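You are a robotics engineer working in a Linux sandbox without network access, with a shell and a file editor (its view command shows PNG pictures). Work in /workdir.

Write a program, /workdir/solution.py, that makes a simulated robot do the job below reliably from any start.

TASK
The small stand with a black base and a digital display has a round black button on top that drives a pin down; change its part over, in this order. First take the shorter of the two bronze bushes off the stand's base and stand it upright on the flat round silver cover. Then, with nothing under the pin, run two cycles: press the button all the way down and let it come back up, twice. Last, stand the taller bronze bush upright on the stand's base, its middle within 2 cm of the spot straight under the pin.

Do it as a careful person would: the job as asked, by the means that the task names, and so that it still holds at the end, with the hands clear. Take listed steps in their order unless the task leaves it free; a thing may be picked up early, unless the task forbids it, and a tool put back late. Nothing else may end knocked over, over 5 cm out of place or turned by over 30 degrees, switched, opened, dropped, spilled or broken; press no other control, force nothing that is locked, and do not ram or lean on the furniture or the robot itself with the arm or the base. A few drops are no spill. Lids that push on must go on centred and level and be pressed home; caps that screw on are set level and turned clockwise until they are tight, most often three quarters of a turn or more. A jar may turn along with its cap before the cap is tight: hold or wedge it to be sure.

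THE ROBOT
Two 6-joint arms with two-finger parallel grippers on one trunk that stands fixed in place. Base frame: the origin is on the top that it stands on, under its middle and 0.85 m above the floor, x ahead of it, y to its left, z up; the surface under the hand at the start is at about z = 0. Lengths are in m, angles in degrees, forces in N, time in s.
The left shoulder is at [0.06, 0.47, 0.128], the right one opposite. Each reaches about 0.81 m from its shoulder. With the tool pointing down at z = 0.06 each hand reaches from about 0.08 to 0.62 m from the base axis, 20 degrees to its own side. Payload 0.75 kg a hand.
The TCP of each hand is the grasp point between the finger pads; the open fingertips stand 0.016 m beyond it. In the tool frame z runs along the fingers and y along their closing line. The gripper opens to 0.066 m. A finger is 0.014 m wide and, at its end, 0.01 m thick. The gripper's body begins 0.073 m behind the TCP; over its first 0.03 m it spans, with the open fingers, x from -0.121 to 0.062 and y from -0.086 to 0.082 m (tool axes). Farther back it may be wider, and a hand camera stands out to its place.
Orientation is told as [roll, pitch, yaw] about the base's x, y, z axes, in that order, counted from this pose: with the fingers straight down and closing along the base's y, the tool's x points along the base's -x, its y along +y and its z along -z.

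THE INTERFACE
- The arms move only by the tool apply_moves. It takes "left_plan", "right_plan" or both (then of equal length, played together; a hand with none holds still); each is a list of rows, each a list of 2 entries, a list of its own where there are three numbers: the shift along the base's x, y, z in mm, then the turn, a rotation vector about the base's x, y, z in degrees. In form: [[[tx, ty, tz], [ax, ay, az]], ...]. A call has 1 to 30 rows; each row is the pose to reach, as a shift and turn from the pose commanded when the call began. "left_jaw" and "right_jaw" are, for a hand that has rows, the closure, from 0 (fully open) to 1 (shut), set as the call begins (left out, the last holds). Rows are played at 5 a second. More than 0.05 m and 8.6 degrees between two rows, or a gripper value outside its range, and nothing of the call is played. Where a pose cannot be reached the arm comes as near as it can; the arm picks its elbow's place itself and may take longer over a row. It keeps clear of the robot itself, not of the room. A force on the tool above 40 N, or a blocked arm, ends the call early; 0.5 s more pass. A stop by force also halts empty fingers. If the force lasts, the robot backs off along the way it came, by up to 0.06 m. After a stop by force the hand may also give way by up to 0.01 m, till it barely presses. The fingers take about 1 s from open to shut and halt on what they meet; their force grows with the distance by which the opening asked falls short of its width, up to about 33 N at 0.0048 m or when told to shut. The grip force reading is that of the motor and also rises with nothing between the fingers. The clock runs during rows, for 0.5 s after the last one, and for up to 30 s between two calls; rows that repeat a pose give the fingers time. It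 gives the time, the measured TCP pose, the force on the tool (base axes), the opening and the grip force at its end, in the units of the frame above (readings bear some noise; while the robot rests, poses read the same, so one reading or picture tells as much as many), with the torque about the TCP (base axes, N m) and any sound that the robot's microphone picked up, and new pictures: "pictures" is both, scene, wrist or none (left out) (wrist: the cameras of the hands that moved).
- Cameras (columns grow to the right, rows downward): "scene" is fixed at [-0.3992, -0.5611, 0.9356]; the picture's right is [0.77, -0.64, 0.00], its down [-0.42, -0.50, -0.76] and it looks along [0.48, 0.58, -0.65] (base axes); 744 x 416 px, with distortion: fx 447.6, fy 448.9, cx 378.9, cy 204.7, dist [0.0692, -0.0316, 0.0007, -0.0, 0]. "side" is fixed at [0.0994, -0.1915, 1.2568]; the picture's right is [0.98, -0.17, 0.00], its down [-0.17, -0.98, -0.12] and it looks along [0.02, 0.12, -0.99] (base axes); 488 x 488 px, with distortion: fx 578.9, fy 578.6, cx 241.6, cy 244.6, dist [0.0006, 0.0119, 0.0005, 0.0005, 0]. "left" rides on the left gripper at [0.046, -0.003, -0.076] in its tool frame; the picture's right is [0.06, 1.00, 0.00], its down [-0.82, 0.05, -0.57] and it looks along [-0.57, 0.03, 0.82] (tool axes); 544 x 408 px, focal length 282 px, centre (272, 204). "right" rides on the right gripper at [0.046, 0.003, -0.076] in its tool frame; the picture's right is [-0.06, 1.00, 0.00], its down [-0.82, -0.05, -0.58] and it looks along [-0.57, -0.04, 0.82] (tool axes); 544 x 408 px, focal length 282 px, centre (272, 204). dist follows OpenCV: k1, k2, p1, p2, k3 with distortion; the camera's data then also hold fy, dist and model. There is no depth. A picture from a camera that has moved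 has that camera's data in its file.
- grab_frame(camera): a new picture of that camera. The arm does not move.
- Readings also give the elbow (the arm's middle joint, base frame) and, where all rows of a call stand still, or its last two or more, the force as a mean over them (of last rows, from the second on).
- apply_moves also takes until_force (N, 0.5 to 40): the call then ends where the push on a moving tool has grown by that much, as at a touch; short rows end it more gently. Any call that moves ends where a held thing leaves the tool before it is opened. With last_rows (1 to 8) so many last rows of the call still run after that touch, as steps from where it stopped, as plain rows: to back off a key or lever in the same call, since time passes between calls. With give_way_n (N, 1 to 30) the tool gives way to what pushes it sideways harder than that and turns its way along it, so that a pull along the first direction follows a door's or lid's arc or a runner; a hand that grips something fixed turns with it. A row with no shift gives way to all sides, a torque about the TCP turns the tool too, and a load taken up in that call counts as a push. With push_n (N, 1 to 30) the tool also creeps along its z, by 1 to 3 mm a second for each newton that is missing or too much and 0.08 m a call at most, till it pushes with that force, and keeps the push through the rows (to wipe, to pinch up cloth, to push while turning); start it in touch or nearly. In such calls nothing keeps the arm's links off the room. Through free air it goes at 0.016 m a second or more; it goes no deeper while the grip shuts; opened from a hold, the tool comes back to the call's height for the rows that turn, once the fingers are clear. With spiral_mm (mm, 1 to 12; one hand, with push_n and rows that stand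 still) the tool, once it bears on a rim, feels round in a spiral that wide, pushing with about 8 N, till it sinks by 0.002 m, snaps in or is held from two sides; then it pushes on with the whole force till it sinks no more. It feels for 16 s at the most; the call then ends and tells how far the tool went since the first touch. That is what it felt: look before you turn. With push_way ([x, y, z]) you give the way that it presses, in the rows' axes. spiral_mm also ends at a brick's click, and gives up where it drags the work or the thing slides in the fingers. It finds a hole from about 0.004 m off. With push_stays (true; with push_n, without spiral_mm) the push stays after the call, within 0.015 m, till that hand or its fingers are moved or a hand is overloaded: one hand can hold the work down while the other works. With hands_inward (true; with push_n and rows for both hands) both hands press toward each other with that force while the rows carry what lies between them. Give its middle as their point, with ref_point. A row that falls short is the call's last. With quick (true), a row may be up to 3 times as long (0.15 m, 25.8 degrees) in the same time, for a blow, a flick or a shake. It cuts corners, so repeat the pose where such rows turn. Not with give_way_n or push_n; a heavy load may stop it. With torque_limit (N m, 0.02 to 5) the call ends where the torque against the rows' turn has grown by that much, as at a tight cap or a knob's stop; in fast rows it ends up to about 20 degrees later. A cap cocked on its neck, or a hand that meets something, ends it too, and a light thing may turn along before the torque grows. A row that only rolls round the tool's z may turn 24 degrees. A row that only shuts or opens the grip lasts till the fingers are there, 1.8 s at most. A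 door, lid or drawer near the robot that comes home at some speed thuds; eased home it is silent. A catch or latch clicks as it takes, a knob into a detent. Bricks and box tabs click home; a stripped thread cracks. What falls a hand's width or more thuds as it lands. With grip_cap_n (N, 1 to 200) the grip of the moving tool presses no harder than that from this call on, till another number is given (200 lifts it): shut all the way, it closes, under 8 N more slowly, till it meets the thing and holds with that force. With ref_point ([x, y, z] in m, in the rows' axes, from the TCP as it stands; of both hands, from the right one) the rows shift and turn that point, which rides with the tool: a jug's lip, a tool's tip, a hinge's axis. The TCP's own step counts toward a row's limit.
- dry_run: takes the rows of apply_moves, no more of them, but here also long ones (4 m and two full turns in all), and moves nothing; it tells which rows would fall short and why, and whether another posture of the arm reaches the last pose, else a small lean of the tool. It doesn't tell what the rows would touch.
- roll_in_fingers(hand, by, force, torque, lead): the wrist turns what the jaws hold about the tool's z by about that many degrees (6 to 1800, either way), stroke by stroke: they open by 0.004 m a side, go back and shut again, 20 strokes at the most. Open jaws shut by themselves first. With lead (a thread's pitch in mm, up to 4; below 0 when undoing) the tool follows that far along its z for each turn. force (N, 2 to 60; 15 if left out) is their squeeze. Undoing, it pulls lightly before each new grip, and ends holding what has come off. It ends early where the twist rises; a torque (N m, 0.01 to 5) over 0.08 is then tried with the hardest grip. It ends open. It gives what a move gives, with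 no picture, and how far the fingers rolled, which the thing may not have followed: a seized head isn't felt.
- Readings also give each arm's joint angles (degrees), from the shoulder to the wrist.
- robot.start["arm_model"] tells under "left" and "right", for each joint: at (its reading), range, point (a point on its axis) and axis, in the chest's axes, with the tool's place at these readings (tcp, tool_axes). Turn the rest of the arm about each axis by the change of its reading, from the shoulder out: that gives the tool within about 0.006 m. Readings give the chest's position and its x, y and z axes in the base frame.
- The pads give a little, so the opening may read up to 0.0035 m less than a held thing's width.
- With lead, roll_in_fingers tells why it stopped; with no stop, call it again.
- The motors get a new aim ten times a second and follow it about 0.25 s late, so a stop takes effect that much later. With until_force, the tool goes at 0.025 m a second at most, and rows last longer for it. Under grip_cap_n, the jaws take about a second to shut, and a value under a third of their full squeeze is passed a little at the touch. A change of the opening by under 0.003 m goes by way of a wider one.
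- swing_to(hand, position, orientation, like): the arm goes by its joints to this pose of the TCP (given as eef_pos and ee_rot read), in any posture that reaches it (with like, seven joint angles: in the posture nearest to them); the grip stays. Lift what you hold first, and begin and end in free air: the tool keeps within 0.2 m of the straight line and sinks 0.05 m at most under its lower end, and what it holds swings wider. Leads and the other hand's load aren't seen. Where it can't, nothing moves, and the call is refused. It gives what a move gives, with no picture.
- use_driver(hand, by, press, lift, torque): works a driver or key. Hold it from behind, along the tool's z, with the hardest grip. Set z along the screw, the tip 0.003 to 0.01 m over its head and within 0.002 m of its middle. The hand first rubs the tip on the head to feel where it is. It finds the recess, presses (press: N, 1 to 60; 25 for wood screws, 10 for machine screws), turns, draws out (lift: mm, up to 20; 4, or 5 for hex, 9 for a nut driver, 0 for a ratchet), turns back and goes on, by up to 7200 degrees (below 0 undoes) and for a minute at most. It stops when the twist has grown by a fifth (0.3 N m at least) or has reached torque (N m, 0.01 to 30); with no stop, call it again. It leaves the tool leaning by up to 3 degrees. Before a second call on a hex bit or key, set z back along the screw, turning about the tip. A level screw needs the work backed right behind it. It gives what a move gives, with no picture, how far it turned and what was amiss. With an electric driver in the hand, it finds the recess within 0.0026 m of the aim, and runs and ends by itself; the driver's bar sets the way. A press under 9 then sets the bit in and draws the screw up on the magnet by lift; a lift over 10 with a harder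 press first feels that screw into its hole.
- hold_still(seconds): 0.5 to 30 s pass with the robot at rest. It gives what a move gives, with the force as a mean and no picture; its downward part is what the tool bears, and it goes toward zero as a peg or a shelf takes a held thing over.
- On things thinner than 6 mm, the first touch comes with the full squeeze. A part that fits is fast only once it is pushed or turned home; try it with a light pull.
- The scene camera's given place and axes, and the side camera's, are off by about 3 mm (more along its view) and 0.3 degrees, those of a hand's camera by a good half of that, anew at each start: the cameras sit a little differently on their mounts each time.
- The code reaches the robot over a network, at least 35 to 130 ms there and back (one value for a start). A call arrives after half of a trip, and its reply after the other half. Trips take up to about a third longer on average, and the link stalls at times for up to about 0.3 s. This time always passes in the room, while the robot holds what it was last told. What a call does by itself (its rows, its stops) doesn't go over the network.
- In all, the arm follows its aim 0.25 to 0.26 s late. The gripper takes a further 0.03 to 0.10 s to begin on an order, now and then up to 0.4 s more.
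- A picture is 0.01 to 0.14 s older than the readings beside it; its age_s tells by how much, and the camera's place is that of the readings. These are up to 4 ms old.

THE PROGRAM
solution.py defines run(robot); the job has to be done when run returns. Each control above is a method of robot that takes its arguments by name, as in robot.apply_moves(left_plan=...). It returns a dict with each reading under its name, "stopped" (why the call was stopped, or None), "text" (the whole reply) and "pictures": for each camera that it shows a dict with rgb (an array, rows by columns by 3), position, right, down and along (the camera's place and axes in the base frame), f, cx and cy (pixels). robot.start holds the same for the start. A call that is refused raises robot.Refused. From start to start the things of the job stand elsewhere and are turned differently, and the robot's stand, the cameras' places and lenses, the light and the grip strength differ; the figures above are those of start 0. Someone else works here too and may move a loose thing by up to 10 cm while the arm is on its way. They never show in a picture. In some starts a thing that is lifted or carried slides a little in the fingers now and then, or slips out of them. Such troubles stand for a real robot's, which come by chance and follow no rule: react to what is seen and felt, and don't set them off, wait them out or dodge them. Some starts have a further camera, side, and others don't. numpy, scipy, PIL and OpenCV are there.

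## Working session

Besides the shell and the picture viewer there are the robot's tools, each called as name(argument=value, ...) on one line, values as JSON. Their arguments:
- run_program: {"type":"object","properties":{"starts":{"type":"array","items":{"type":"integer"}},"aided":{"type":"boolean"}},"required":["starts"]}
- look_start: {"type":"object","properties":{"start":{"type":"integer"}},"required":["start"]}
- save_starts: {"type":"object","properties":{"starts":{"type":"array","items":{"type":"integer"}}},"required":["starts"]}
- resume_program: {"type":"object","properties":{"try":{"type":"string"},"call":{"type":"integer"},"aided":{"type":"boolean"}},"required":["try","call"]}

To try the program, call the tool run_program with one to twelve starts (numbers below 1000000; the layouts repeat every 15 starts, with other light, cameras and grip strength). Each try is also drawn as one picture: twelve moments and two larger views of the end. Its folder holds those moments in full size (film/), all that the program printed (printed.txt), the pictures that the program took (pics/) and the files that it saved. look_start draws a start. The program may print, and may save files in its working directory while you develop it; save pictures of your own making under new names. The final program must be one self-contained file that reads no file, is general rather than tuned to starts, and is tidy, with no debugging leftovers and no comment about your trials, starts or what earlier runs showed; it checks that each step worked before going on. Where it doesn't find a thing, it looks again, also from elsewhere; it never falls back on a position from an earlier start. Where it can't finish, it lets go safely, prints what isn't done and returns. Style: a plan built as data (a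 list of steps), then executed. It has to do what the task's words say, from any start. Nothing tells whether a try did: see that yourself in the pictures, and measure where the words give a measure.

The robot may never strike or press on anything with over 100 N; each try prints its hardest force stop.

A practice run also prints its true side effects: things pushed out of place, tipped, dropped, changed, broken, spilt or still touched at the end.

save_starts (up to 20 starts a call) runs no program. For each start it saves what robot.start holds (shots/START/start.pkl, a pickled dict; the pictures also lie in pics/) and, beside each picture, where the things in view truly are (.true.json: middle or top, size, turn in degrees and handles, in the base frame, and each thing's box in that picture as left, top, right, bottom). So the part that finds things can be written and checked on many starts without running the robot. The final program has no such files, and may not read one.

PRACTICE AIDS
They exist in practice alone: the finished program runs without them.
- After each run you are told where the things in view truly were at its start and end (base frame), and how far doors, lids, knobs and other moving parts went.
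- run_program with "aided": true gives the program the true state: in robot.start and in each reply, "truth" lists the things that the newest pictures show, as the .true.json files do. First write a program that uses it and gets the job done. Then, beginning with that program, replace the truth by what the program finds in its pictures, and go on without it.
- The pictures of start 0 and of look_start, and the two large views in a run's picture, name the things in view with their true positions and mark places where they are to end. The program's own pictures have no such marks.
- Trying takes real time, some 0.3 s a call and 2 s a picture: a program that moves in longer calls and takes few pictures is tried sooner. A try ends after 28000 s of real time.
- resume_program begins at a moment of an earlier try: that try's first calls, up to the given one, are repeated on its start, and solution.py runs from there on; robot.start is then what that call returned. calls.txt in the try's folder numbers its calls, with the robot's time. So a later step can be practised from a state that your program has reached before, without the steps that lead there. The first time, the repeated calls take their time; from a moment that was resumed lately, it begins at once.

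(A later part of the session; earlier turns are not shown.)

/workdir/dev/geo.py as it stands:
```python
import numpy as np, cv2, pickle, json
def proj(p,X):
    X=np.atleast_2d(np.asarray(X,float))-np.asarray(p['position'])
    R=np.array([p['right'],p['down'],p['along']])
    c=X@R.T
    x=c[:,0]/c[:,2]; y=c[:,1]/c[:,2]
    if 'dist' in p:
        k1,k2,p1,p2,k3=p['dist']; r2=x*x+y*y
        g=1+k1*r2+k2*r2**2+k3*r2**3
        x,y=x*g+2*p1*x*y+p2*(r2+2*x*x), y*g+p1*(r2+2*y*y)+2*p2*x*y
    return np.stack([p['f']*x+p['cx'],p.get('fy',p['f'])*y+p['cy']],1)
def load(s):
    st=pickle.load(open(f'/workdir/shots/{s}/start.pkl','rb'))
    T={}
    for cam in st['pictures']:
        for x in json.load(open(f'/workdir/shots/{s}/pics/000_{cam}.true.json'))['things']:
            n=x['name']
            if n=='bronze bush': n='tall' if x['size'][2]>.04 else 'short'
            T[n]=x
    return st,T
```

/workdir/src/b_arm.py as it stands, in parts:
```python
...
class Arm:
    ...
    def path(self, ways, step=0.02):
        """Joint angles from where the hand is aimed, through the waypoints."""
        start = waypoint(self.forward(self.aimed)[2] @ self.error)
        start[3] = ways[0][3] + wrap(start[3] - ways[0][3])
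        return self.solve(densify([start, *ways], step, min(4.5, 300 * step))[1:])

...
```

View /tmp/m.png

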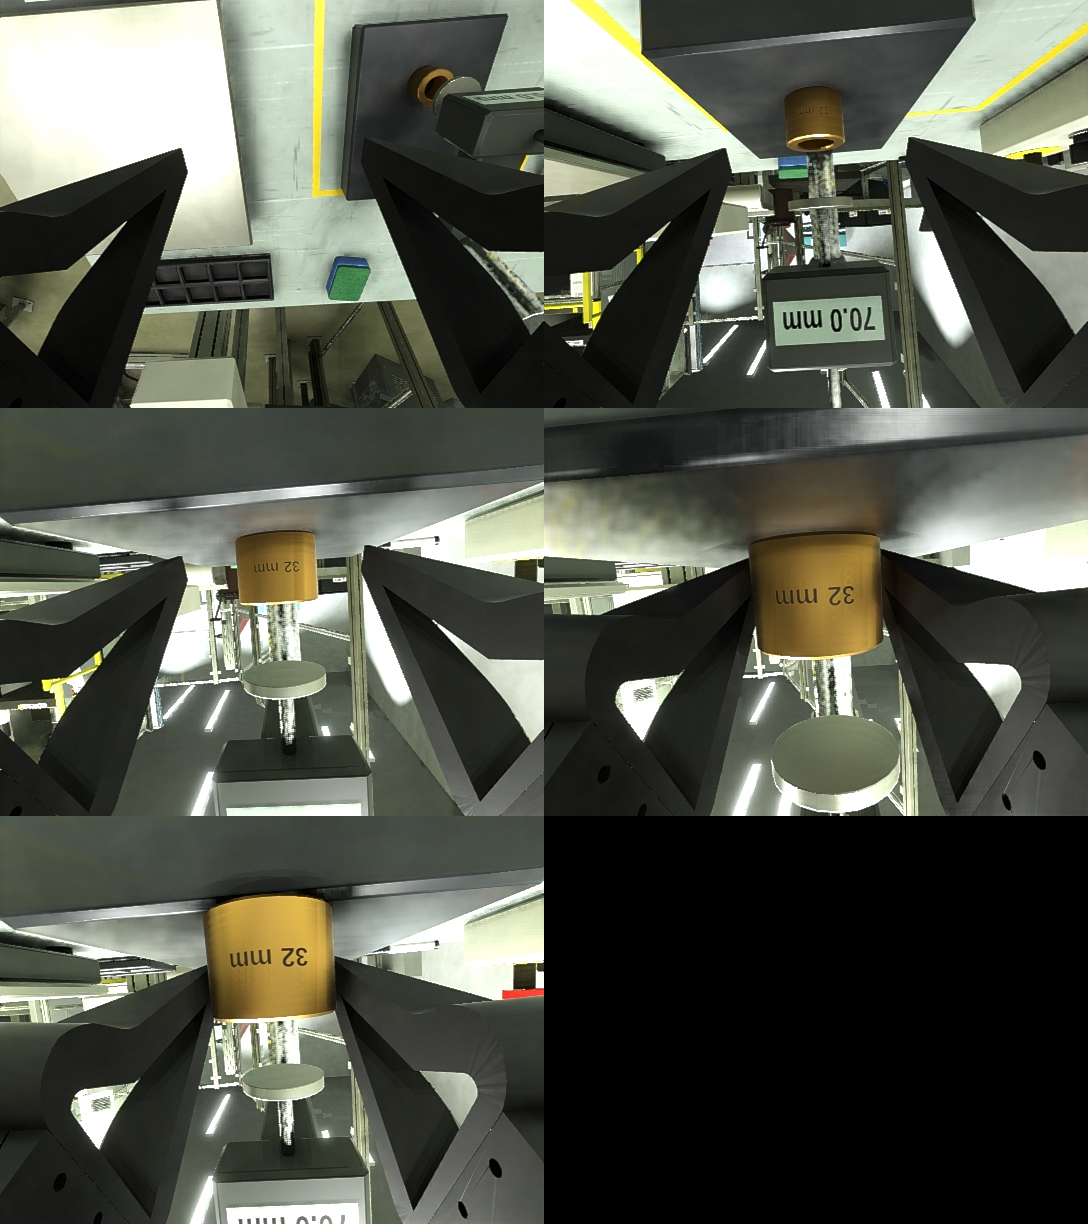

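```bash
cd /workdir; python3 - <<'E'
import pickle,numpy as np
L=pickle.load(open('runs/009_start1/log.pkl','rb'))
for e in L:
    r=e['read']; print(e['tag'],e['cam'],r['time_s'],r['right_eef_pos'],r['right_opening'],r['right_grip_force'],r['right_ft_force'],r['right_torque'],[ (t['centre'],t.get('turn'),{k:v for k,v in t.items() if k not in('name','centre','box','turn')}) for t in e['truth'] if t['name']=='bronze bush'][:1])
print(L[0]['read'].keys())
E
```

```text
short_pick_far right 11.8 [0.2294, -0.2839, 0.1216] 0.0658 0.0 [-2.5, 2.1, 7.3] [-0.18, -0.03, -0.27] [([0.33, -0.284, 0.061], None, {'size': [0.04, 0.038, 0.032], 'yaw': -90.0, 'tilt': 0, 'foot_top_z': [0.045, 0.077]})]
short_pick_far scene 11.8 [0.2294, -0.2839, 0.1216] 0.0658 0.0 [-2.5, 2.1, 7.3] [-0.18, -0.03, -0.27] [([0.33, -0.284, 0.061], None, {'size': [0.04, 0.038, 0.032], 'yaw': -90.0, 'tilt': 0, 'foot_top_z': [0.045, 0.077]})]
short_pick_far side 11.8 [0.2294, -0.2839, 0.1216] 0.0658 0.0 [-2.5, 2.1, 7.3] [-0.18, -0.03, -0.27] [([0.33, -0.284, 0.061], None, {'size': [0.04, 0.038, 0.032], 'yaw': -90.0, 'tilt': 0, 'foot_top_z': [0.045, 0.077]})]
short_pick_near right 14.4 [0.276, -0.2841, 0.0766] 0.0658 0.0 [-0.4, 2.0, 5.8] [0.06, 0.29, 0.02] [([0.33, -0.284, 0.061], None, {'size': [0.04, 0.038, 0.032], 'yaw': -90.0, 'tilt': 0, 'foot_top_z': [0.045, 0.077]})]
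short_held right 19.4 [0.3304, -0.2849, 0.0671] 0.0394 32.9 [1.6, 2.8, 5.8] [0.03, 0.4, 0.05] [([0.33, -0.286, 0.061], None, {'size': [0.04, 0.038, 0.032], 'yaw': -90.0, 'tilt': 0, 'foot_top_z': [0.045, 0.077]})]
short_out right 21.9 [0.2742, -0.2835, 0.0785] 0.0397 32.9 [5.4, 10.0, -8.4] [0.11, 0.26, 0.22] [([0.276, -0.284, 0.061], None, {'size': [0.04, 0.038, 0.032], 'yaw': -90.0, 'tilt': 0, 'foot_top_z': [0.045, 0.077]})]
dict_keys(['stopped', 'time_s', 'left_eef_pos', 'left_ee_rot', 'left_ft_force', 'left_torque', 'left_opening', 'left_grip_force', 'left_joint angles', 'left_elbow', 'right_eef_pos', 'right_ee_rot', 'right_ft_force', 'right_torque', 'right_opening', 'right_grip_force', 'right_joint angles', 'right_elbow', "right joints allow a turn about the tool's z of", 'chest position', 'chest axes'])
```

run_program(starts=[2,4,5,7], aided=true)

```text
start 2: the program ran to its end; ended at 26 s after 18 calls; force stops 0; side effects: none; picture: runs/010_start2/film.png
truly, at the start (base frame, m): bronze bush middle [0.368, -0.14, 0.061], turned -90.0 degrees; bearing cover middle [0.093, -0.244, 0.006], turned 179.0 degrees; gauge plunger middle [0.371, -0.14, 0.203], slid to -0.0 (shut 0.0, open 0.07); bronze bush middle [0.173, -0.089, 0.025], turned 82.0 degrees; gauge table top [0.371, -0.14, 0.045], turned 180.0 degrees; metal ring middle [0.39, 0.325, 0.135], turned -100.0 degrees; metal ring middle [0.39, 0.65, 0.135], turned -86.0 degrees; twenty-eighth bench conveyor roller middle [0.39, 0.47, 0.044], turned to 0.0 degrees (shut 0.0, open 360.0); twenty-ninth bench conveyor roller middle [0.39, 0.424, 0.044], turned to -0.0 degrees (shut 0.0, open 360.0); twenty-seventh bench conveyor roller middle [0.39, 0.515, 0.044], turned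 to 0.0 degrees (shut 0.0, open 360.0); thirtieth bench conveyor roller middle [0.39, 0.378, 0.044], turned to -0.0 degrees (shut 0.0, open 360.0); twenty-sixth bench conveyor roller middle [0.39, 0.561, 0.044], turned to 0.0 degrees (shut 0.0, open 360.0); bench scale middle [0.41, -0.535, 0.03], turned -90.0 degrees; tare button middle [0.245, -0.61, 0.042], slid to -0.0 (shut 0.0, open 0.002); thirty-first bench conveyor roller middle [0.39, 0.332, 0.044], turned to -0.0 degrees (shut 0.0, open 360.0); twenty-fifth bench conveyor roller middle [0.39, 0.607, 0.044], turned to 0.0 degrees (shut 0.0, open 360.0)
truly, at the end (base frame, m): bronze bush middle [0.451, -0.191, 0.061], turned -92.0 degrees; bearing cover middle [0.093, -0.244, 0.006], turned 179.0 degrees; gauge plunger middle [0.371, -0.14, 0.203], slid to -0.0 (shut 0.0, open 0.07); bronze bush middle [0.173, -0.089, 0.025], turned 82.0 degrees; gauge table top [0.371, -0.14, 0.045], turned 180.0 degrees; height gauge middle [0.418, -0.14, 0.143], turned -90.0 degrees; track direction switch middle [0.335, 0.087, 0.073], turned to 0.0 degrees (shut 0.0, open 70.0); track stop button middle [0.265, 0.087, 0.067], slid to -0.0 (shut 0.0, open 0.004); track start button middle [0.21, 0.087, 0.067], slid to -0.0 (shut 0.0, open 0.004); metal ring middle [0.39, 0.325, 0.135], turned -100.0 degrees; track power switch middle [0.425, 0.087, 0.073], turned to 70.0 degrees (shut 0.0, open 70.0); metal ring middle [0.39, 0.65, 0.135], turned -86.0 degrees; twenty-eighth bench conveyor roller middle [0.39, 0.47, 0.044], turned to 0.0 degrees (shut 0.0, open 360.0); twenty-ninth bench conveyor roller middle [0.39, 0.424, 0.044], turned to -0.0 degrees (shut 0.0, open 360.0); twenty-seventh bench conveyor roller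 middle [0.39, 0.515, 0.044], turned to 0.0 degrees (shut 0.0, open 360.0); thirtieth bench conveyor roller middle [0.39, 0.378, 0.044], turned to -0.0 degrees (shut 0.0, open 360.0)
truly, parts that move: gauge plunger slides from 0 (shut) to 70 (open) mm: -0 at the start, -0 to -0 on the way, -0 at the end; twenty-eighth bench conveyor roller turns from 0 (shut) to 360 (open) degrees: 0 at the start, 0 to 0 on the way, 0 at the end; twenty-ninth bench conveyor roller turns from 0 (shut) to 360 (open) degrees: -0 at the start, -0 to -0 on the way, -0 at the end; twenty-seventh bench conveyor roller turns from 0 (shut) to 360 (open) degrees: 0 at the start, 0 to 0 on the way, 0 at the end; thirtieth bench conveyor roller turns from 0 (shut) to 360 (open) degrees: -0 at the start, -0 to -0 on the way, -0 at the end; twenty-sixth bench conveyor roller turns from 0 (shut) to 360 (open) degrees: 0 at the start, 0 to 0 on the way, 0 at the end; tare button slides from 0 (shut) to 2 (open) mm: -0 at the start, -0 to -0 on the way, -0 at the end; thirty-first bench conveyor roller turns from 0 (shut) to 360 (open) degrees: -0 at the start, -0 to -0 on the way, -0 at the end
plan 0.9608207592027977 right [ 0.368 -0.14   0.066  0.    63.   ] [ 9.30e-02 -2.44e-01  3.30e-02  0.00e+00  6.30e+01]
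travel 2 [-0.6 -0.8  0.7]
look short_pick_far [ 0.267 -0.141  0.122 -0.16  53.1  ] 0.0662 {'short': [0.368, -0.14, 0.061], 'cover': [0.093, -0.244, 0.0], 'tall': [0.173, -0.089, 0.025], 'stand': [0.371, -0.14, 0.0]}
reach [-0.4  0.8 -1.4] 2.7
look short_pick_near [ 0.313 -0.139  0.077  0.177 62.5  ] 0.0662 {'short': [0.451, -0.191, 0.061], 'cover': [0.093, -0.244, 0.0], 'tall': [0.173, -0.089, 0.025], 'stand': [0.371, -0.14, 0.0]}
reach [2.  0.9 5.5] 5.6
look short_held [ 0.369 -0.144  0.068 -1.294 63.031] 0.0 {'short': [0.451, -0.191, 0.061], 'cover': [0.093, -0.244, 0.0], 'tall': [0.173, -0.089, 0.025], 'stand': [0.371, -0.14, 0.0]}
TROUBLE the right hand fell 0.013 m short

start 4: the program ran to its end; ended at 122 s after 101 calls; force stops 0; side effects: none; picture: runs/010_start4/film.png
truly, at the start (base frame, m): bronze bush middle [0.33, -0.115, 0.061], turned -90.0 degrees; bearing cover middle [0.162, -0.206, 0.006], turned 169.0 degrees; gauge plunger middle [0.333, -0.115, 0.203], slid to -0.0 (shut 0.0, open 0.07); bronze bush middle [0.091, -0.074, 0.025], turned -2.0 degrees; gauge table top [0.333, -0.115, 0.045], turned 180.0 degrees; metal ring middle [0.39, 0.425, 0.135], turned -100.0 degrees; thirtieth bench conveyor roller middle [0.39, 0.478, 0.044], turned to -0.0 degrees (shut 0.0, open 360.0); thirty-first bench conveyor roller middle [0.39, 0.432, 0.044], turned to -0.0 degrees (shut 0.0, open 360.0); twenty-ninth bench conveyor roller middle [0.39, 0.524, 0.044], turned to -0.0 degrees (shut 0.0, open 360.0); bench scale middle [0.372, -0.51, 0.03], turned -90.0 degrees; thirty-second bench conveyor roller middle [0.39, 0.387, 0.044], turned to -0.0 degrees (shut 0.0, open 360.0); twenty-eighth bench conveyor roller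 middle [0.39, 0.57, 0.044], turned to 0.0 degrees (shut 0.0, open 360.0); tare button middle [0.207, -0.585, 0.042], slid to -0.0 (shut 0.0, open 0.002); thirty-third bench conveyor roller middle [0.39, 0.341, 0.044], turned to -0.0 degrees (shut 0.0, open 360.0); twenty-seventh bench conveyor roller middle [0.39, 0.615, 0.044], turned to 0.0 degrees (shut 0.0, open 360.0); thirty-fourth bench conveyor roller middle [0.39, 0.295, 0.044], turned to 0.0 degrees (shut 0.0, open 360.0)
truly, at the end (base frame, m): bronze bush middle [0.165, -0.203, 0.028], turned -89.0 degrees; bearing cover middle [0.162, -0.206, 0.006], turned 169.0 degrees; gauge plunger middle [0.333, -0.115, 0.203], slid to -0.0 (shut 0.0, open 0.07); bronze bush middle [0.329, -0.108, 0.07], turned -63.0 degrees; gauge table top [0.333, -0.115, 0.045], turned 180.0 degrees; height gauge middle [0.38, -0.115, 0.143], turned -90.0 degrees; metal ring middle [0.39, 0.425, 0.135], turned -100.0 degrees; thirtieth bench conveyor roller middle [0.39, 0.478, 0.044], turned to -0.0 degrees (shut 0.0, open 360.0); thirty-first bench conveyor roller middle [0.39, 0.432, 0.044], turned to -0.0 degrees (shut 0.0, open 360.0); twenty-ninth bench conveyor roller middle [0.39, 0.524, 0.044], turned to -0.0 degrees (shut 0.0, open 360.0); thirty-second bench conveyor roller middle [0.39, 0.387, 0.044], turned to -0.0 degrees (shut 0.0, open 360.0); track start button middle [0.21, 0.187, 0.067], slid to -0.0 (shut 0.0, open 0.004); track stop button middle [0.265, 0.187, 0.067], slid to -0.0 (shut 0.0, open 0.004); twenty-eighth bench conveyor roller middle [0.39, 0.57, 0.044], turned to 0.0 degrees (shut 0.0, open 360.0); thirty-third bench conveyor roller middle [0.39, 0.341, 0.044], turned to -0.0 degrees (shut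 0.0, open 360.0); track direction switch middle [0.335, 0.187, 0.073], turned to 0.0 degrees (shut 0.0, open 70.0)
truly, parts that move: gauge plunger slides from 0 (shut) to 70 (open) mm: -0 at the start, -0 to 70 on the way, -0 at the end; thirtieth bench conveyor roller turns from 0 (shut) to 360 (open) degrees: -0 at the start, -0 to -0 on the way, -0 at the end; thirty-first bench conveyor roller turns from 0 (shut) to 360 (open) degrees: -0 at the start, -0 to -0 on the way, -0 at the end; twenty-ninth bench conveyor roller turns from 0 (shut) to 360 (open) degrees: -0 at the start, -0 to -0 on the way, -0 at the end; thirty-second bench conveyor roller turns from 0 (shut) to 360 (open) degrees: -0 at the start, -0 to -0 on the way, -0 at the end; twenty-eighth bench conveyor roller turns from 0 (shut) to 360 (open) degrees: 0 at the start, 0 to 0 on the way, 0 at the end; tare button slides from 0 (shut) to 2 (open) mm: -0 at the start, -0 to -0 on the way, -0 at the end; thirty-third bench conveyor roller turns from 0 (shut) to 360 (open) degrees: -0 at the start, -0 to -0 on the way, -0 at the end
all': [0.091, -0.074, 0.025], 'stand': [0.333, -0.115, 0.0]}
look press_done [ 0.224 -0.134  0.28  10.087 50.701] 0.066 {'short': [0.165, -0.203, 0.028], 'cover': [0.162, -0.206, 0.0], 'tall': [0.091, -0.074, 0.025], 'stand': [0.333, -0.115, 0.0]}
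plan 0.9481682340866701 right [ 9.1e-02 -7.4e-02  3.2e-02  6.0e+01  6.3e+01] [ 0.333 -0.115  0.077  0.    63.   ]
travel 2 [1.5 0.8 0.7]
look tall_pick_far [ 4.2000e-02 -1.6000e-01  8.8000e-02  5.9879e+01  5.2600e+01] 0.066 {'short': [0.165, -0.203, 0.028], 'cover': [0.162, -0.206, 0.0], 'tall': [0.091, -0.074, 0.025], 'stand': [0.333, -0.115, 0.0]}
reach [-1.   0.4 -0.4] 2.6
look tall_pick_near [ 6.2000e-02 -1.2100e-01  4.4000e-02  6.0257e+01  6.3101e+01] 0.066 {'short': [0.165, -0.203, 0.028], 'cover': [0.162, -0.206, 0.0], 'tall': [0.091, -0.074, 0.025], 'stand': [0.333, -0.115, 0.0]}
reach [1.2 0.6 0.1] 2.4
look tall_held [ 9.3000e-02 -7.3000e-02  3.2000e-02  5.9575e+01  6.3202e+01] 0.0391 {'short': [0.165, -0.203, 0.028], 'cover': [0.162, -0.206, 0.0], 'tall': [0.086, -0.07, 0.025], 'stand': [0.333, -0.115, 0.0]}
reach [ 1.1 -0.2  0.2] 3.6
look tall_out [ 6.5000e-02 -1.2200e-01  4.4000e-02  5.9956e+01  6.2801e+01] 0.0391 {'short': [0.165, -0.203, 0.028], 'cover': [0.162, -0.206, 0.0], 'tall': [0.058, -0.12, 0.038], 'stand': [0.333, -0.115, 0.0]}
travel 2 [-1.   0.1 -1.1]
look tall_put_far [ 0.232 -0.115  0.131 -0.138 52.904] 0.0391 {'short': [0.165, -0.203, 0.028], 'cover': [0.162, -0.206, 0.0], 'tall': [0.227, -0.114, 0.125], 'stand': [0.333, -0.115, 0.0]}
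reach [-0.5  1.1  0.8] 2.6
look tall_put_near [ 0.278 -0.114  0.09  -0.065 63.102] 0.0391 {'short': [0.165, -0.203, 0.028], 'cover': [0.162, -0.206, 0.0], 'tall': [0.273, -0.111, 0.085], 'stand': [0.333, -0.115, 0.0]}
reach [ 1.  -1.1 -0.3] 2.2
look tall_put_over [ 0.334 -0.116  0.085  0.1   63.1  ] 0.0391 {'short': [0.165, -0.203, 0.028], 'cover': [0.162, -0.206, 0.0], 'tall': [0.33, -0.113, 0.08], 'stand': [0.333, -0.115, 0.0]}
down 0 [-0.8  1.3  0.8] [-1.9, -6.8, 1.8]
down 0.003 [-1.1  2.3  1. ] [-1.9, -8.3, 1.5]
down 0.006 [-0.6  3.3  3.9] [-2.8, -9.3, 4.4]
look tall_released [ 0.332 -0.112  0.075  0.281 63.105] 0.066 {'short': [0.165, -0.203, 0.028], 'cover': [0.162, -0.206, 0.0], 'tall': [0.329, -0.108, 0.07], 'stand': [0.333, -0.115, 0.0]}
reach [ 0.9 -0.8 -1.4] 3.6
look tall_done [ 0.233 -0.114  0.133  0.54  53.   ] 0.066 {'short': [0.165, -0.203, 0.028], 'cover': [0.162, -0.206, 0.0], 'tall': [0.329, -0.108, 0.07], 'stand': [0.333, -0.115, 0.0]}

start 5: the program ran to its end; ended at 91 s after 69 calls; force stops 0; side effects: none; picture: runs/010_start5/film.png
truly, at the start (base frame, m): bronze bush middle [0.33, -0.088, 0.061], turned -90.0 degrees; bearing cover middle [0.048, -0.237, 0.006], turned -129.0 degrees; gauge plunger middle [0.333, -0.088, 0.203], slid to -0.0 (shut 0.0, open 0.07); bronze bush middle [0.151, -0.005, 0.025], turned 81.0 degrees; gauge table top [0.333, -0.088, 0.045], turned 180.0 degrees; metal ring middle [0.39, 0.325, 0.135], turned -100.0 degrees; metal ring middle [0.39, 0.65, 0.135], turned -86.0 degrees; twenty-eighth bench conveyor roller middle [0.39, 0.47, 0.044], turned to 0.0 degrees (shut 0.0, open 360.0); twenty-seventh bench conveyor roller middle [0.39, 0.515, 0.044], turned to 0.0 degrees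 (shut 0.0, open 360.0); twenty-ninth bench conveyor roller middle [0.39, 0.424, 0.044], turned to -0.0 degrees (shut 0.0, open 360.0); bench scale middle [0.372, -0.483, 0.03], turned -90.0 degrees; twenty-sixth bench conveyor roller middle [0.39, 0.561, 0.044], turned to 0.0 degrees (shut 0.0, open 360.0); thirtieth bench conveyor roller middle [0.39, 0.378, 0.044], turned to -0.0 degrees (shut 0.0, open 360.0); tare button middle [0.207, -0.558, 0.042], slid to -0.0 (shut 0.0, open 0.002); twenty-fifth bench conveyor roller middle [0.39, 0.607, 0.044], turned to 0.0 degrees (shut 0.0, open 360.0); thirty-first bench conveyor roller middle [0.39, 0.332, 0.044], turned to -0.0 degrees (shut 0.0, open 360.0)
truly, at the end (base frame, m): bronze bush middle [0.045, -0.242, 0.028], turned -81.0 degrees; bearing cover middle [0.048, -0.237, 0.006], turned -129.0 degrees; gauge plunger middle [0.333, -0.088, 0.203], slid to -0.0 (shut 0.0, open 0.07); bronze bush middle [0.151, -0.005, 0.025], turned 81.0 degrees; gauge table top [0.333, -0.088, 0.045], turned 180.0 degrees; metal ring middle [0.39, 0.325, 0.135], turned -100.0 degrees; height gauge middle [0.38, -0.088, 0.143], turned -90.0 degrees; metal ring middle [0.39, 0.65, 0.135], turned -86.0 degrees; track start button middle [0.21, 0.087, 0.067], slid to -0.0 (shut 0.0, open 0.004); track stop button middle [0.265, 0.087, 0.067], slid to -0.0 (shut 0.0, open 0.004); twenty-eighth bench conveyor roller middle [0.39, 0.47, 0.044], turned to 0.0 degrees (shut 0.0, open 360.0); twenty-seventh bench conveyor roller middle [0.39, 0.515, 0.044], turned to 0.0 degrees (shut 0.0, open 360.0); twenty-ninth bench conveyor roller middle [0.39, 0.424, 0.044], turned to -0.0 degrees (shut 0.0, open 360.0); track direction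 switch middle [0.335, 0.087, 0.073], turned to 0.0 degrees (shut 0.0, open 70.0); twenty-sixth bench conveyor roller middle [0.39, 0.561, 0.044], turned to 0.0 degrees (shut 0.0, open 360.0); thirtieth bench conveyor roller middle [0.39, 0.378, 0.044], turned to -0.0 degrees (shut 0.0, open 360.0)
truly, parts that move: gauge plunger slides from 0 (shut) to 70 (open) mm: -0 at the start, -0 to 70 on the way, -0 at the end; twenty-eighth bench conveyor roller turns from 0 (shut) to 360 (open) degrees: 0 at the start, 0 to 0 on the way, 0 at the end; twenty-seventh bench conveyor roller turns from 0 (shut) to 360 (open) degrees: 0 at the start, 0 to 0 on the way, 0 at the end; twenty-ninth bench conveyor roller turns from 0 (shut) to 360 (open) degrees: -0 at the start, -0 to -0 on the way, -0 at the end; twenty-sixth bench conveyor roller turns from 0 (shut) to 360 (open) degrees: 0 at the start, 0 to 0 on the way, 0 at the end; thirtieth bench conveyor roller turns from 0 (shut) to 360 (open) degrees: -0 at the start, -0 to -0 on the way, -0 at the end; tare button slides from 0 (shut) to 2 (open) mm: -0 at the start, -0 to -0 on the way, -0 at the end; twenty-fifth bench conveyor roller turns from 0 (shut) to 360 (open) degrees: 0 at the start, 0 to 0 on the way, 0 at the end
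-0.088, 0.0]}
reach [ 0.5  0.5 -0.4] 3.7
look short_done [-5.2000e-02 -2.5600e-01  8.7000e-02  1.0477e+01  5.3405e+01] 0.066 {'short': [0.045, -0.242, 0.028], 'cover': [0.048, -0.237, 0.0], 'tall': [0.151, -0.005, 0.025], 'stand': [0.333, -0.088, 0.0]}
press 1.325 right [ 0.32472763 -0.08945864  0.25388087 10.         50.        ]
travel 2 [0.5 0.8 0.2]
look press_look [ 0.227 -0.106  0.279  9.657 49.602] 0.066 {'short': [0.045, -0.242, 0.028], 'cover': [0.048, -0.237, 0.0], 'tall': [0.151, -0.005, 0.025], 'stand': [0.333, -0.088, 0.0]}
reach [ 0.4 -0.2 -0.6] 2.4
look press_over [ 0.325 -0.09   0.343 10.33  50.101] 0.0 {'short': [0.045, -0.242, 0.028], 'cover': [0.048, -0.237, 0.0], 'tall': [0.151, -0.005, 0.025], 'stand': [0.333, -0.088, 0.0]}
press 0.02 [ 0.9 -0.8  0.4] [-4.8, -14.9, -11.7]
press 0 [ 0.9 -0.4  0.4] [4.7, 17.3, 7.9]
press -0.02 [ 1.5 -1.2  2.6] [5.0, 17.9, 8.7]
press -0.04 [ 1.4 -2.   4.3] [3.8, 16.3, 8.4]
look pressed [ 0.326 -0.092  0.288  9.786 50.502] 0.0 {'short': [0.045, -0.242, 0.028], 'cover': [0.048, -0.237, 0.0], 'tall': [0.151, -0.005, 0.025], 'stand': [0.333, -0.088, 0.0]}
press -0.06 [ 2.4 -1.5  4.9] [0.0, 2.9, 8.2]
press -0.065 [ 2.7 -1.2  5.6] [1.1, 3.0, 9.4]
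press -0.07 [ 2.8 -0.9  6.2] [0.5, 2.3, 9.5]
press -0.075 [ 2.3 -1.3  5.3] [-0.4, -1.8, 6.3]
press -0.08 [ 3.3 -0.2  9.9] [1.2, 7.4, 13.9]
look pressed [ 0.328 -0.09   0.254 10.189 51.101] 0.0 {'short': [0.045, -0.242, 0.028], 'cover': [0.048, -0.237, 0.0], 'tall': [0.151, -0.005, 0.025], 'stand': [0.333, -0.088, 0.0]}
reach [ 1.1 -0.7  0.2] 3.5
look press_up [ 0.326 -0.09   0.344  9.7   49.9  ] 0.0 {'short': [0.045, -0.242, 0.028], 'cover': [0.048, -0.237, 0.0], 'tall': [0.151, -0.005, 0.025], 'stand': [0.333, -0.088, 0.0]}
press -0.08 [0.3 2.6 9.7] [2.7, 8.4, 14.8]
look pressed [ 0.325 -0.087  0.254 10.523 51.104] 0.0 {'short': [0.045, -0.242, 0.028], 'cover': [0.048, -0.237, 0.0], 'tall': [0.151, -0.005, 0.025], 'stand': [0.333, -0.088, 0.0]}
reach [ 0.9  0.6 -1.4] 6.5
look press_up [ 0.326 -0.089  0.342  9.883 50.002] 0.0 {'short': [0.045, -0.242, 0.028], 'cover': [0.048, -0.237, 0.0], 'tall': [0.151, -0.005, 0.025], 'stand': [0.333, -0.088, 0.0]}
look press_done [ 0.226 -0.106  0.28  10.37  50.101] 0.066 {'short': [0.045, -0.242, 0.028], 'cover': [0.048, -0.237, 0.0], 'tall': [0.151, -0.005, 0.025], 'stand': [0.333, -0.088, 0.0]}
plan 0.8853909334901702 right [ 1.51e-01 -5.00e-03  3.20e-02  1.00e+02  6.30e+01] [ 0.333 -0.088  0.077  0.    63.   ]
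TROUBLE no route

start 7: the program ran to its end; ended at 146 s after 116 calls; force stops 0; side effects: none; picture: runs/010_start7/film.png
truly, at the start (base frame, m): bronze bush middle [0.33, -0.05, 0.061], turned -90.0 degrees; bearing cover middle [0.093, -0.175, 0.006], turned -161.0 degrees; gauge plunger middle [0.333, -0.05, 0.203], slid to -0.0 (shut 0.0, open 0.07); bronze bush middle [0.117, 0.087, 0.025], turned 23.0 degrees; gauge table top [0.333, -0.05, 0.045], turned 180.0 degrees; metal ring middle [0.39, 0.475, 0.135], turned -100.0 degrees; thirty-first bench conveyor roller middle [0.39, 0.482, 0.044], turned to -0.0 degrees (shut 0.0, open 360.0); thirty-second bench conveyor roller middle [0.39, 0.437, 0.044], turned to -0.0 degrees (shut 0.0, open 360.0); thirtieth bench conveyor roller middle [0.39, 0.528, 0.044], turned to -0.0 degrees (shut 0.0, open 360.0); bench scale middle [0.372, -0.445, 0.03], turned -90.0 degrees; tare button middle [0.207, -0.52, 0.042], slid to -0.0 (shut 0.0, open 0.002); thirty-third bench conveyor roller middle [0.39, 0.391, 0.044], turned to -0.0 degrees (shut 0.0, open 360.0); twenty-ninth bench conveyor roller middle [0.39, 0.574, 0.044], turned to -0.0 degrees (shut 0.0, open 360.0); thirty-fourth bench conveyor roller middle [0.39, 0.345, 0.044], turned to 0.0 degrees (shut 0.0, open 360.0); twenty-eighth bench conveyor roller middle [0.39, 0.62, 0.044], turned to 0.0 degrees (shut 0.0, open 360.0); track direction switch middle [0.335, 0.237, 0.073], turned to 0.0 degrees (shut 0.0, open 70.0)
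truly, at the end (base frame, m): bronze bush middle [0.095, -0.182, 0.028], turned -76.0 degrees; bearing cover middle [0.093, -0.175, 0.006], turned -161.0 degrees; gauge plunger middle [0.333, -0.05, 0.203], slid to -0.0 (shut 0.0, open 0.07); bronze bush middle [0.325, -0.038, 0.07], turned 75.0 degrees; gauge table top [0.333, -0.05, 0.045], turned 180.0 degrees; height gauge middle [0.38, -0.05, 0.143], turned -90.0 degrees; track stop button middle [0.265, 0.237, 0.067], slid to -0.0 (shut 0.0, open 0.004); track start button middle [0.21, 0.237, 0.067], slid to -0.0 (shut 0.0, open 0.004); track direction switch middle [0.335, 0.237, 0.073], turned to 0.0 degrees (shut 0.0, open 70.0); track power switch middle [0.425, 0.237, 0.073], turned to 70.0 degrees (shut 0.0, open 70.0); tool drawer middle [0.072, -0.27, -0.13], slid to 0.0 (shut 0.0, open 0.38); track emergency switch middle [0.52, 0.245, 0.089], slid to 0.0 (shut 0.0, open 0.008); thirty-fourth bench conveyor roller middle [0.39, 0.345, 0.044], turned to 0.0 degrees (shut 0.0, open 360.0); tare button middle [0.207, -0.52, 0.042], slid to -0.0 (shut 0.0, open 0.002); bench scale middle [0.372, -0.445, 0.03], turned -90.0 degrees; sponge middle [0.7, -0.09, 0.016]
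truly, parts that move: gauge plunger slides from 0 (shut) to 70 (open) mm: -0 at the start, -0 to 70 on the way, -0 at the end; thirty-first bench conveyor roller turns from 0 (shut) to 360 (open) degrees: -0 at the start, -0 to -0 on the way, -0 at the end; thirty-second bench conveyor roller turns from 0 (shut) to 360 (open) degrees: -0 at the start, -0 to -0 on the way, -0 at the end; thirtieth bench conveyor roller turns from 0 (shut) to 360 (open) degrees: -0 at the start, -0 to -0 on the way, -0 at the end; tare button slides from 0 (shut) to 2 (open) mm: -0 at the start, -0 to -0 on the way, -0 at the end; thirty-third bench conveyor roller turns from 0 (shut) to 360 (open) degrees: -0 at the start, -0 to -0 on the way, -0 at the end; twenty-ninth bench conveyor roller turns from 0 (shut) to 360 (open) degrees: -0 at the start, -0 to -0 on the way, -0 at the end; thirty-fourth bench conveyor roller turns from 0 (shut) to 360 (open) degrees: 0 at the start, 0 to 0 on the way, 0 at the end
03] 0.0 {'short': [0.095, -0.182, 0.028], 'cover': [0.093, -0.175, 0.0], 'tall': [0.117, 0.087, 0.025], 'stand': [0.333, -0.05, 0.0]}
look press_done [ 0.228 -0.07   0.286  9.851 50.707] 0.0658 {'short': [0.095, -0.182, 0.028], 'cover': [0.093, -0.175, 0.0], 'tall': [0.117, 0.087, 0.025], 'stand': [0.333, -0.05, 0.0]}
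plan 1.025 left [ 1.17e-01  8.70e-02  3.20e-02 -5.00e+01  6.30e+01] [ 3.33e-01 -5.00e-02  7.70e-02  0.00e+00  6.30e+01]
travel 2 [-1.8 -0.9 -1.7]
travel 2 [ 0.1  1.8 -0.3]
look tall_pick_far [  0.053   0.165   0.087 -49.76   53.   ] 0.066 {'short': [0.095, -0.182, 0.028], 'cover': [0.093, -0.175, 0.0], 'tall': [0.117, 0.087, 0.025], 'stand': [0.333, -0.05, 0.0]}
reach [-1.7  0.7 -0.5] 3.5
look tall_pick_near [ 8.0000e-02  1.3000e-01  4.4000e-02 -5.0333e+01  6.3000e+01] 0.066 {'short': [0.095, -0.182, 0.028], 'cover': [0.093, -0.175, 0.0], 'tall': [0.117, 0.087, 0.025], 'stand': [0.333, -0.05, 0.0]}
reach [ 1.5  0.2 -0.5] 4.5
look tall_held [ 1.1900e-01  8.6000e-02  3.2000e-02 -4.9521e+01  6.3300e+01] 0.0385 {'short': [0.095, -0.182, 0.028], 'cover': [0.093, -0.175, 0.0], 'tall': [0.114, 0.084, 0.025], 'stand': [0.333, -0.05, 0.0]}
reach [-2.  -2.5  2.4] 5.5
look tall_out [ 8.0000e-02  1.2700e-01  4.6000e-02 -5.0236e+01  6.3302e+01] 0.0378 {'short': [0.095, -0.182, 0.028], 'cover': [0.093, -0.175, 0.0], 'tall': [0.075, 0.124, 0.04], 'stand': [0.333, -0.05, 0.0]}
travel 2 [ 1.4 -1.4 -1.2]
look tall_put_far [ 2.3400e-01 -5.1000e-02  1.3100e-01  1.3700e-01  5.2804e+01] 0.0378 {'short': [0.095, -0.182, 0.028], 'cover': [0.093, -0.175, 0.0], 'tall': [0.222, -0.038, 0.111], 'stand': [0.333, -0.05, 0.0]}
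reach [-0.5  1.6 -0.4] 2.6
look tall_put_near [ 2.78e-01 -4.80e-02  8.90e-02  1.10e-02  6.30e+01] 0.0378 {'short': [0.095, -0.182, 0.028], 'cover': [0.093, -0.175, 0.0], 'tall': [0.27, -0.036, 0.071], 'stand': [0.333, -0.05, 0.0]}
reach [ 0.7 -0.9  3.4] 5.1
look tall_put_over [ 3.3400e-01 -5.1000e-02  8.8000e-02 -6.4000e-02  6.3607e+01] 0.0381 {'short': [0.095, -0.182, 0.028], 'cover': [0.093, -0.175, 0.0], 'tall': [0.326, -0.039, 0.071], 'stand': [0.333, -0.05, 0.0]}
down 0 [ 1.  -0.5 10.1] [-2.5, 0.1, 13.5]
down 0.003 [ 1.  -0.2 10.1] [-1.9, -1.0, 15.7]
down 0.006 [ 1.1 -0.1  9.5] [-2.7, 1.4, 17.1]
look tall_released [ 3.3400e-01 -4.5000e-02  5.8000e-02  4.6600e-01  6.1735e+01] 0.066 {'short': [0.095, -0.182, 0.028], 'cover': [0.093, -0.175, 0.0], 'tall': [0.325, -0.038, 0.07], 'stand': [0.333, -0.05, 0.0]}
TROUBLE the left hand fell 0.015 m short
```

```bash
cd /workdir; cat > dev/logmont.py <<'E'
import sys,pickle,cv2,numpy as np
# usage: logmont.py run out cols scale [tag filter...]
run,out,cols,sc=sys.argv[1],sys.argv[2],int(sys.argv[3]),float(sys.argv[4]); f=sys.argv[5:]
L=[e for e in pickle.load(open(f'runs/{run}/log.pkl','rb')) if e['cam'] in('left','right') and (not f or any(x in e['tag'] for x in f))]
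ims=[]
for e in L:
    im=cv2.resize(np.ascontiguousarray(e['pic']['rgb'][::-1,::-1,::-1]),None,fx=sc,fy=sc,interpolation=cv2.INTER_AREA); cv2.putText(im,e['tag'],(3,14),0,.5,(0,0,255),2); ims.append(im)
while len(ims)%cols: ims.append(ims[0]*0)
cv2.imwrite(out,np.vstack([np.hstack(ims[i:i+cols]) for i in range(0,len(ims),cols)]))
E
python3 dev/logmont.py 010_start7 /tmp/m.png 5 0.6
```

```text
(no output)
```

View /tmp/m.png

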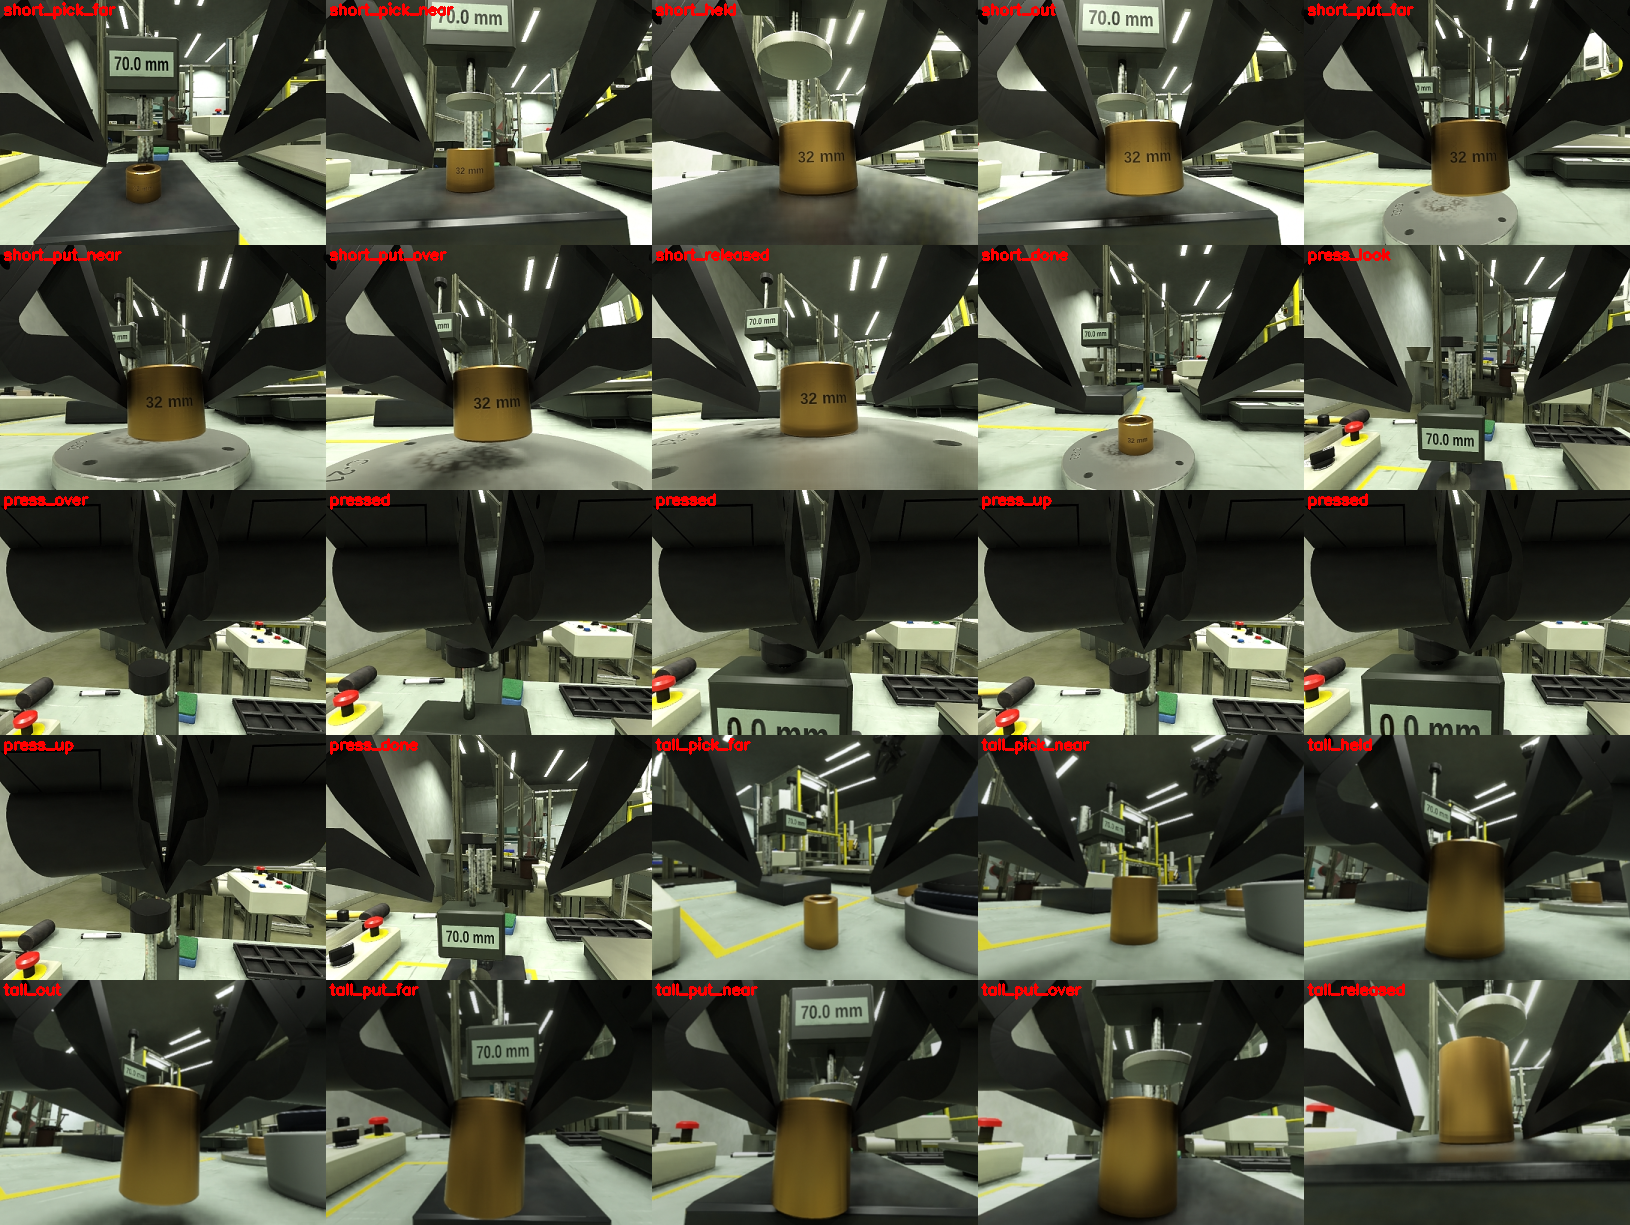

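```bash
cd /workdir; cat > dev/t_fing.py <<'E'
import pickle,glob,cv2,numpy as np
G={}
for f in glob.glob('runs/0[01]*/log.pkl'):
    for e in pickle.load(open(f,'rb')):
        if e['cam']=='right':
            o=e['read']['right_opening']; k=0 if o<.01 else 1 if o<.05 else 2
            G.setdefault(k,[]).append(e['pic']['rgb'].mean(2))
ims=[np.clip(np.percentile(G[k],85,axis=0)*1.3,0,255).astype(np.uint8) for k in (0,1,2)]
ims=[cv2.cvtColor(i,cv2.COLOR_GRAY2BGR) for i in ims]
for i in ims:
    for x in range(0,544,50): cv2.line(i,(x,0),(x,407),(255,120,0),1)
    for y in range(0,408,50): cv2.line(i,(0,y),(543,y),(255,120,0),1)
cv2.imwrite('/tmp/m.png',np.hstack(ims)); print({k:len(v) for k,v in G.items()})
E
python3 dev/t_fing.py
```

```text
{2: 32, 1: 22, 0: 19}
```

View /tmp/m.png

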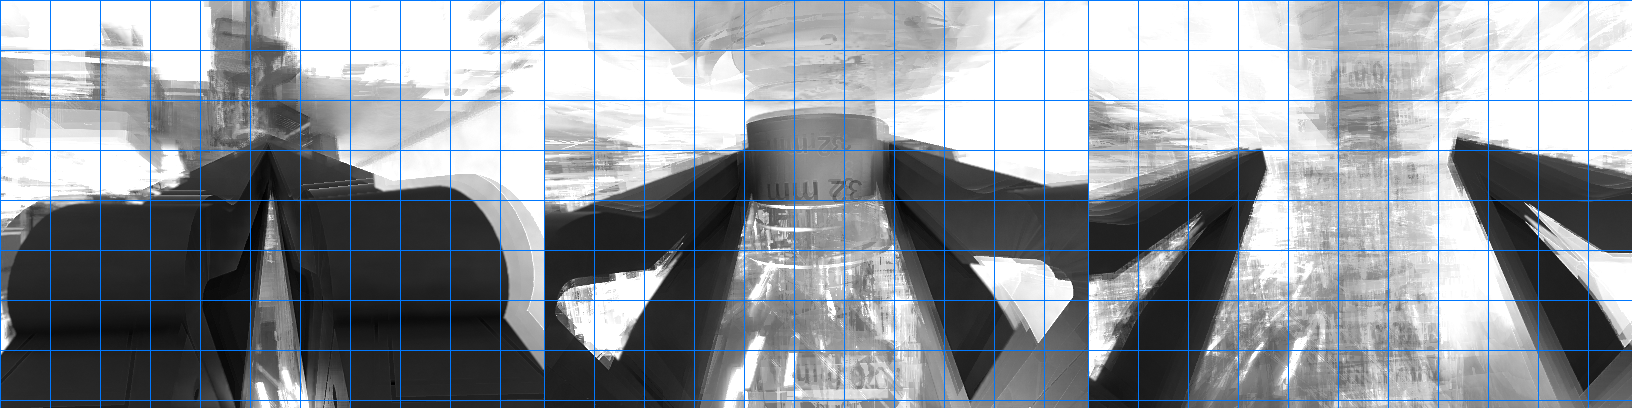

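```bash
cd /workdir; cat > dev/t_col.py <<'E'
import sys; sys.path.insert(0,'dev')
from geo import *
import glob
np.set_printoptions(suppress=True,linewidth=200,precision=2)
def uv(c):
    l=np.log(np.asarray(c,float)+8); return np.stack([l[...,0]-l[...,1],l[...,1]-l[...,2]],-1)
pts={'bush':[], 'tape':[], 'bench':[], 'cover':[]}; wb={k:[] for k in pts}
for s in range(40):
    st,T=load(s)
    for cam in('scene','side'):
        p=st['pictures'][cam]; im=p['rgb']
        def at(X):
            q=np.round(proj(p,X)).astype(int); ok=(q[:,0]>=0)&(q[:,1]>=0)&(q[:,0]<im.shape[1])&(q[:,1]<im.shape[0]); return im[q[ok,1],q[ok,0]].astype(float)
        g=np.stack(np.meshgrid(np.linspace(-.05,.25,20),np.linspace(-.3,.3,30),0),-1).reshape(-1,3); c=at(g); c=c[c.mean(1)>np.percentile(c.mean(1),50)]; b=np.median(c,0)
        rng=np.random.default_rng(0); out={'bench':b[None]}
        bb=[]
        for n in('short','tall'):
            c=at(np.array(T[n]['centre'])+rng.uniform(-.014,.014,(40,3))); u=uv(c); bb.append(c[(u[:,1]>.3)&(u[:,0]>0.05)])
        out['bush']=np.vstack(bb)
        S=T['gauge table']['top']; g=np.stack(np.meshgrid(np.linspace(.1,.4,100),S[1]+np.linspace(-.16,.16,100),0),-1).reshape(-1,3); c=at(g); u=uv(c)-uv(b); out['tape']=c[(u[:,1]>.25)&(u[:,0]<.22)&(c.mean(1)>.6*b.mean())][::10]
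        out['cover']=np.median(at(np.array(T['bearing cover']['centre'])+rng.uniform(-.04,.04,(60,3))*[1,1,0]),0)[None]
        for k,v in out.items(): pts[k].append(np.c_[uv(v),v.mean(1)]); wb[k].append(np.c_[uv(v)-uv(b),v.mean(1)/b.mean()])
im=np.full((500,1000,3),255,np.uint8); col={'bush':(0,90,200),'tape':(0,200,200),'bench':(0,150,0),'cover':(200,0,200)}
for j,D in enumerate((pts,wb)):
    for k,v in D.items():
        v=np.vstack(v); print(j,k,np.percentile(v,[1,10,50,90,99],axis=0).T.tolist().__repr__()[:0],np.percentile(v,[1,10,50,90,99],axis=0).T.round(2).tolist())
        for a in v: cv2.circle(im,(int(j*500+150+a[0]*400),int(450-a[1]*250)),1,col[k],-1)
    for t in np.arange(0,.81,.2): cv2.line(im,(int(j*500+150+t*400),0),(int(j*500+150+t*400),499),(180,180,180))
    for t in np.arange(0,1.7,.4): cv2.line(im,(0,int(450-t*250)),(999,int(450-t*250)),(180,180,180))
cv2.imwrite('/tmp/m.png',im)
E
python3 dev/t_col.py
```

```text
0 bush  [[0.06, 0.13, 0.23, 0.43, 0.64], [0.32, 0.44, 0.69, 1.18, 1.61], [8.67, 19.67, 61.67, 127.53, 202.0]]
0 tape  [[-0.09, -0.02, 0.04, 0.1, 0.16], [0.33, 0.42, 0.74, 1.12, 1.4], [109.68, 140.33, 177.67, 201.67, 216.33]]
0 bench  [[-0.14, -0.1, -0.05, -0.0, 0.03], [0.02, 0.05, 0.1, 0.17, 0.2], [149.27, 176.3, 202.17, 222.62, 237.09]]
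0 cover  [[-0.09, -0.06, -0.01, 0.04, 0.07], [-0.01, 0.02, 0.08, 0.13, 0.19], [137.42, 156.83, 202.83, 237.33, 252.46]]
1 bush  [[0.11, 0.19, 0.27, 0.48, 0.67], [0.21, 0.34, 0.58, 1.07, 1.51], [0.04, 0.1, 0.32, 0.63, 1.05]]
1 tape  [[0.02, 0.05, 0.09, 0.14, 0.2], [0.26, 0.31, 0.63, 1.01, 1.28], [0.62, 0.73, 0.9, 0.96, 1.08]]
1 bench  [[0.0, 0.0, 0.0, 0.0, 0.0], [0.0, 0.0, 0.0, 0.0, 0.0], [1.0, 1.0, 1.0, 1.0, 1.0]]
1 cover  [[0.01, 0.03, 0.04, 0.05, 0.06], [-0.09, -0.05, -0.03, -0.01, 0.0], [0.76, 0.83, 1.02, 1.13, 1.26]]
```

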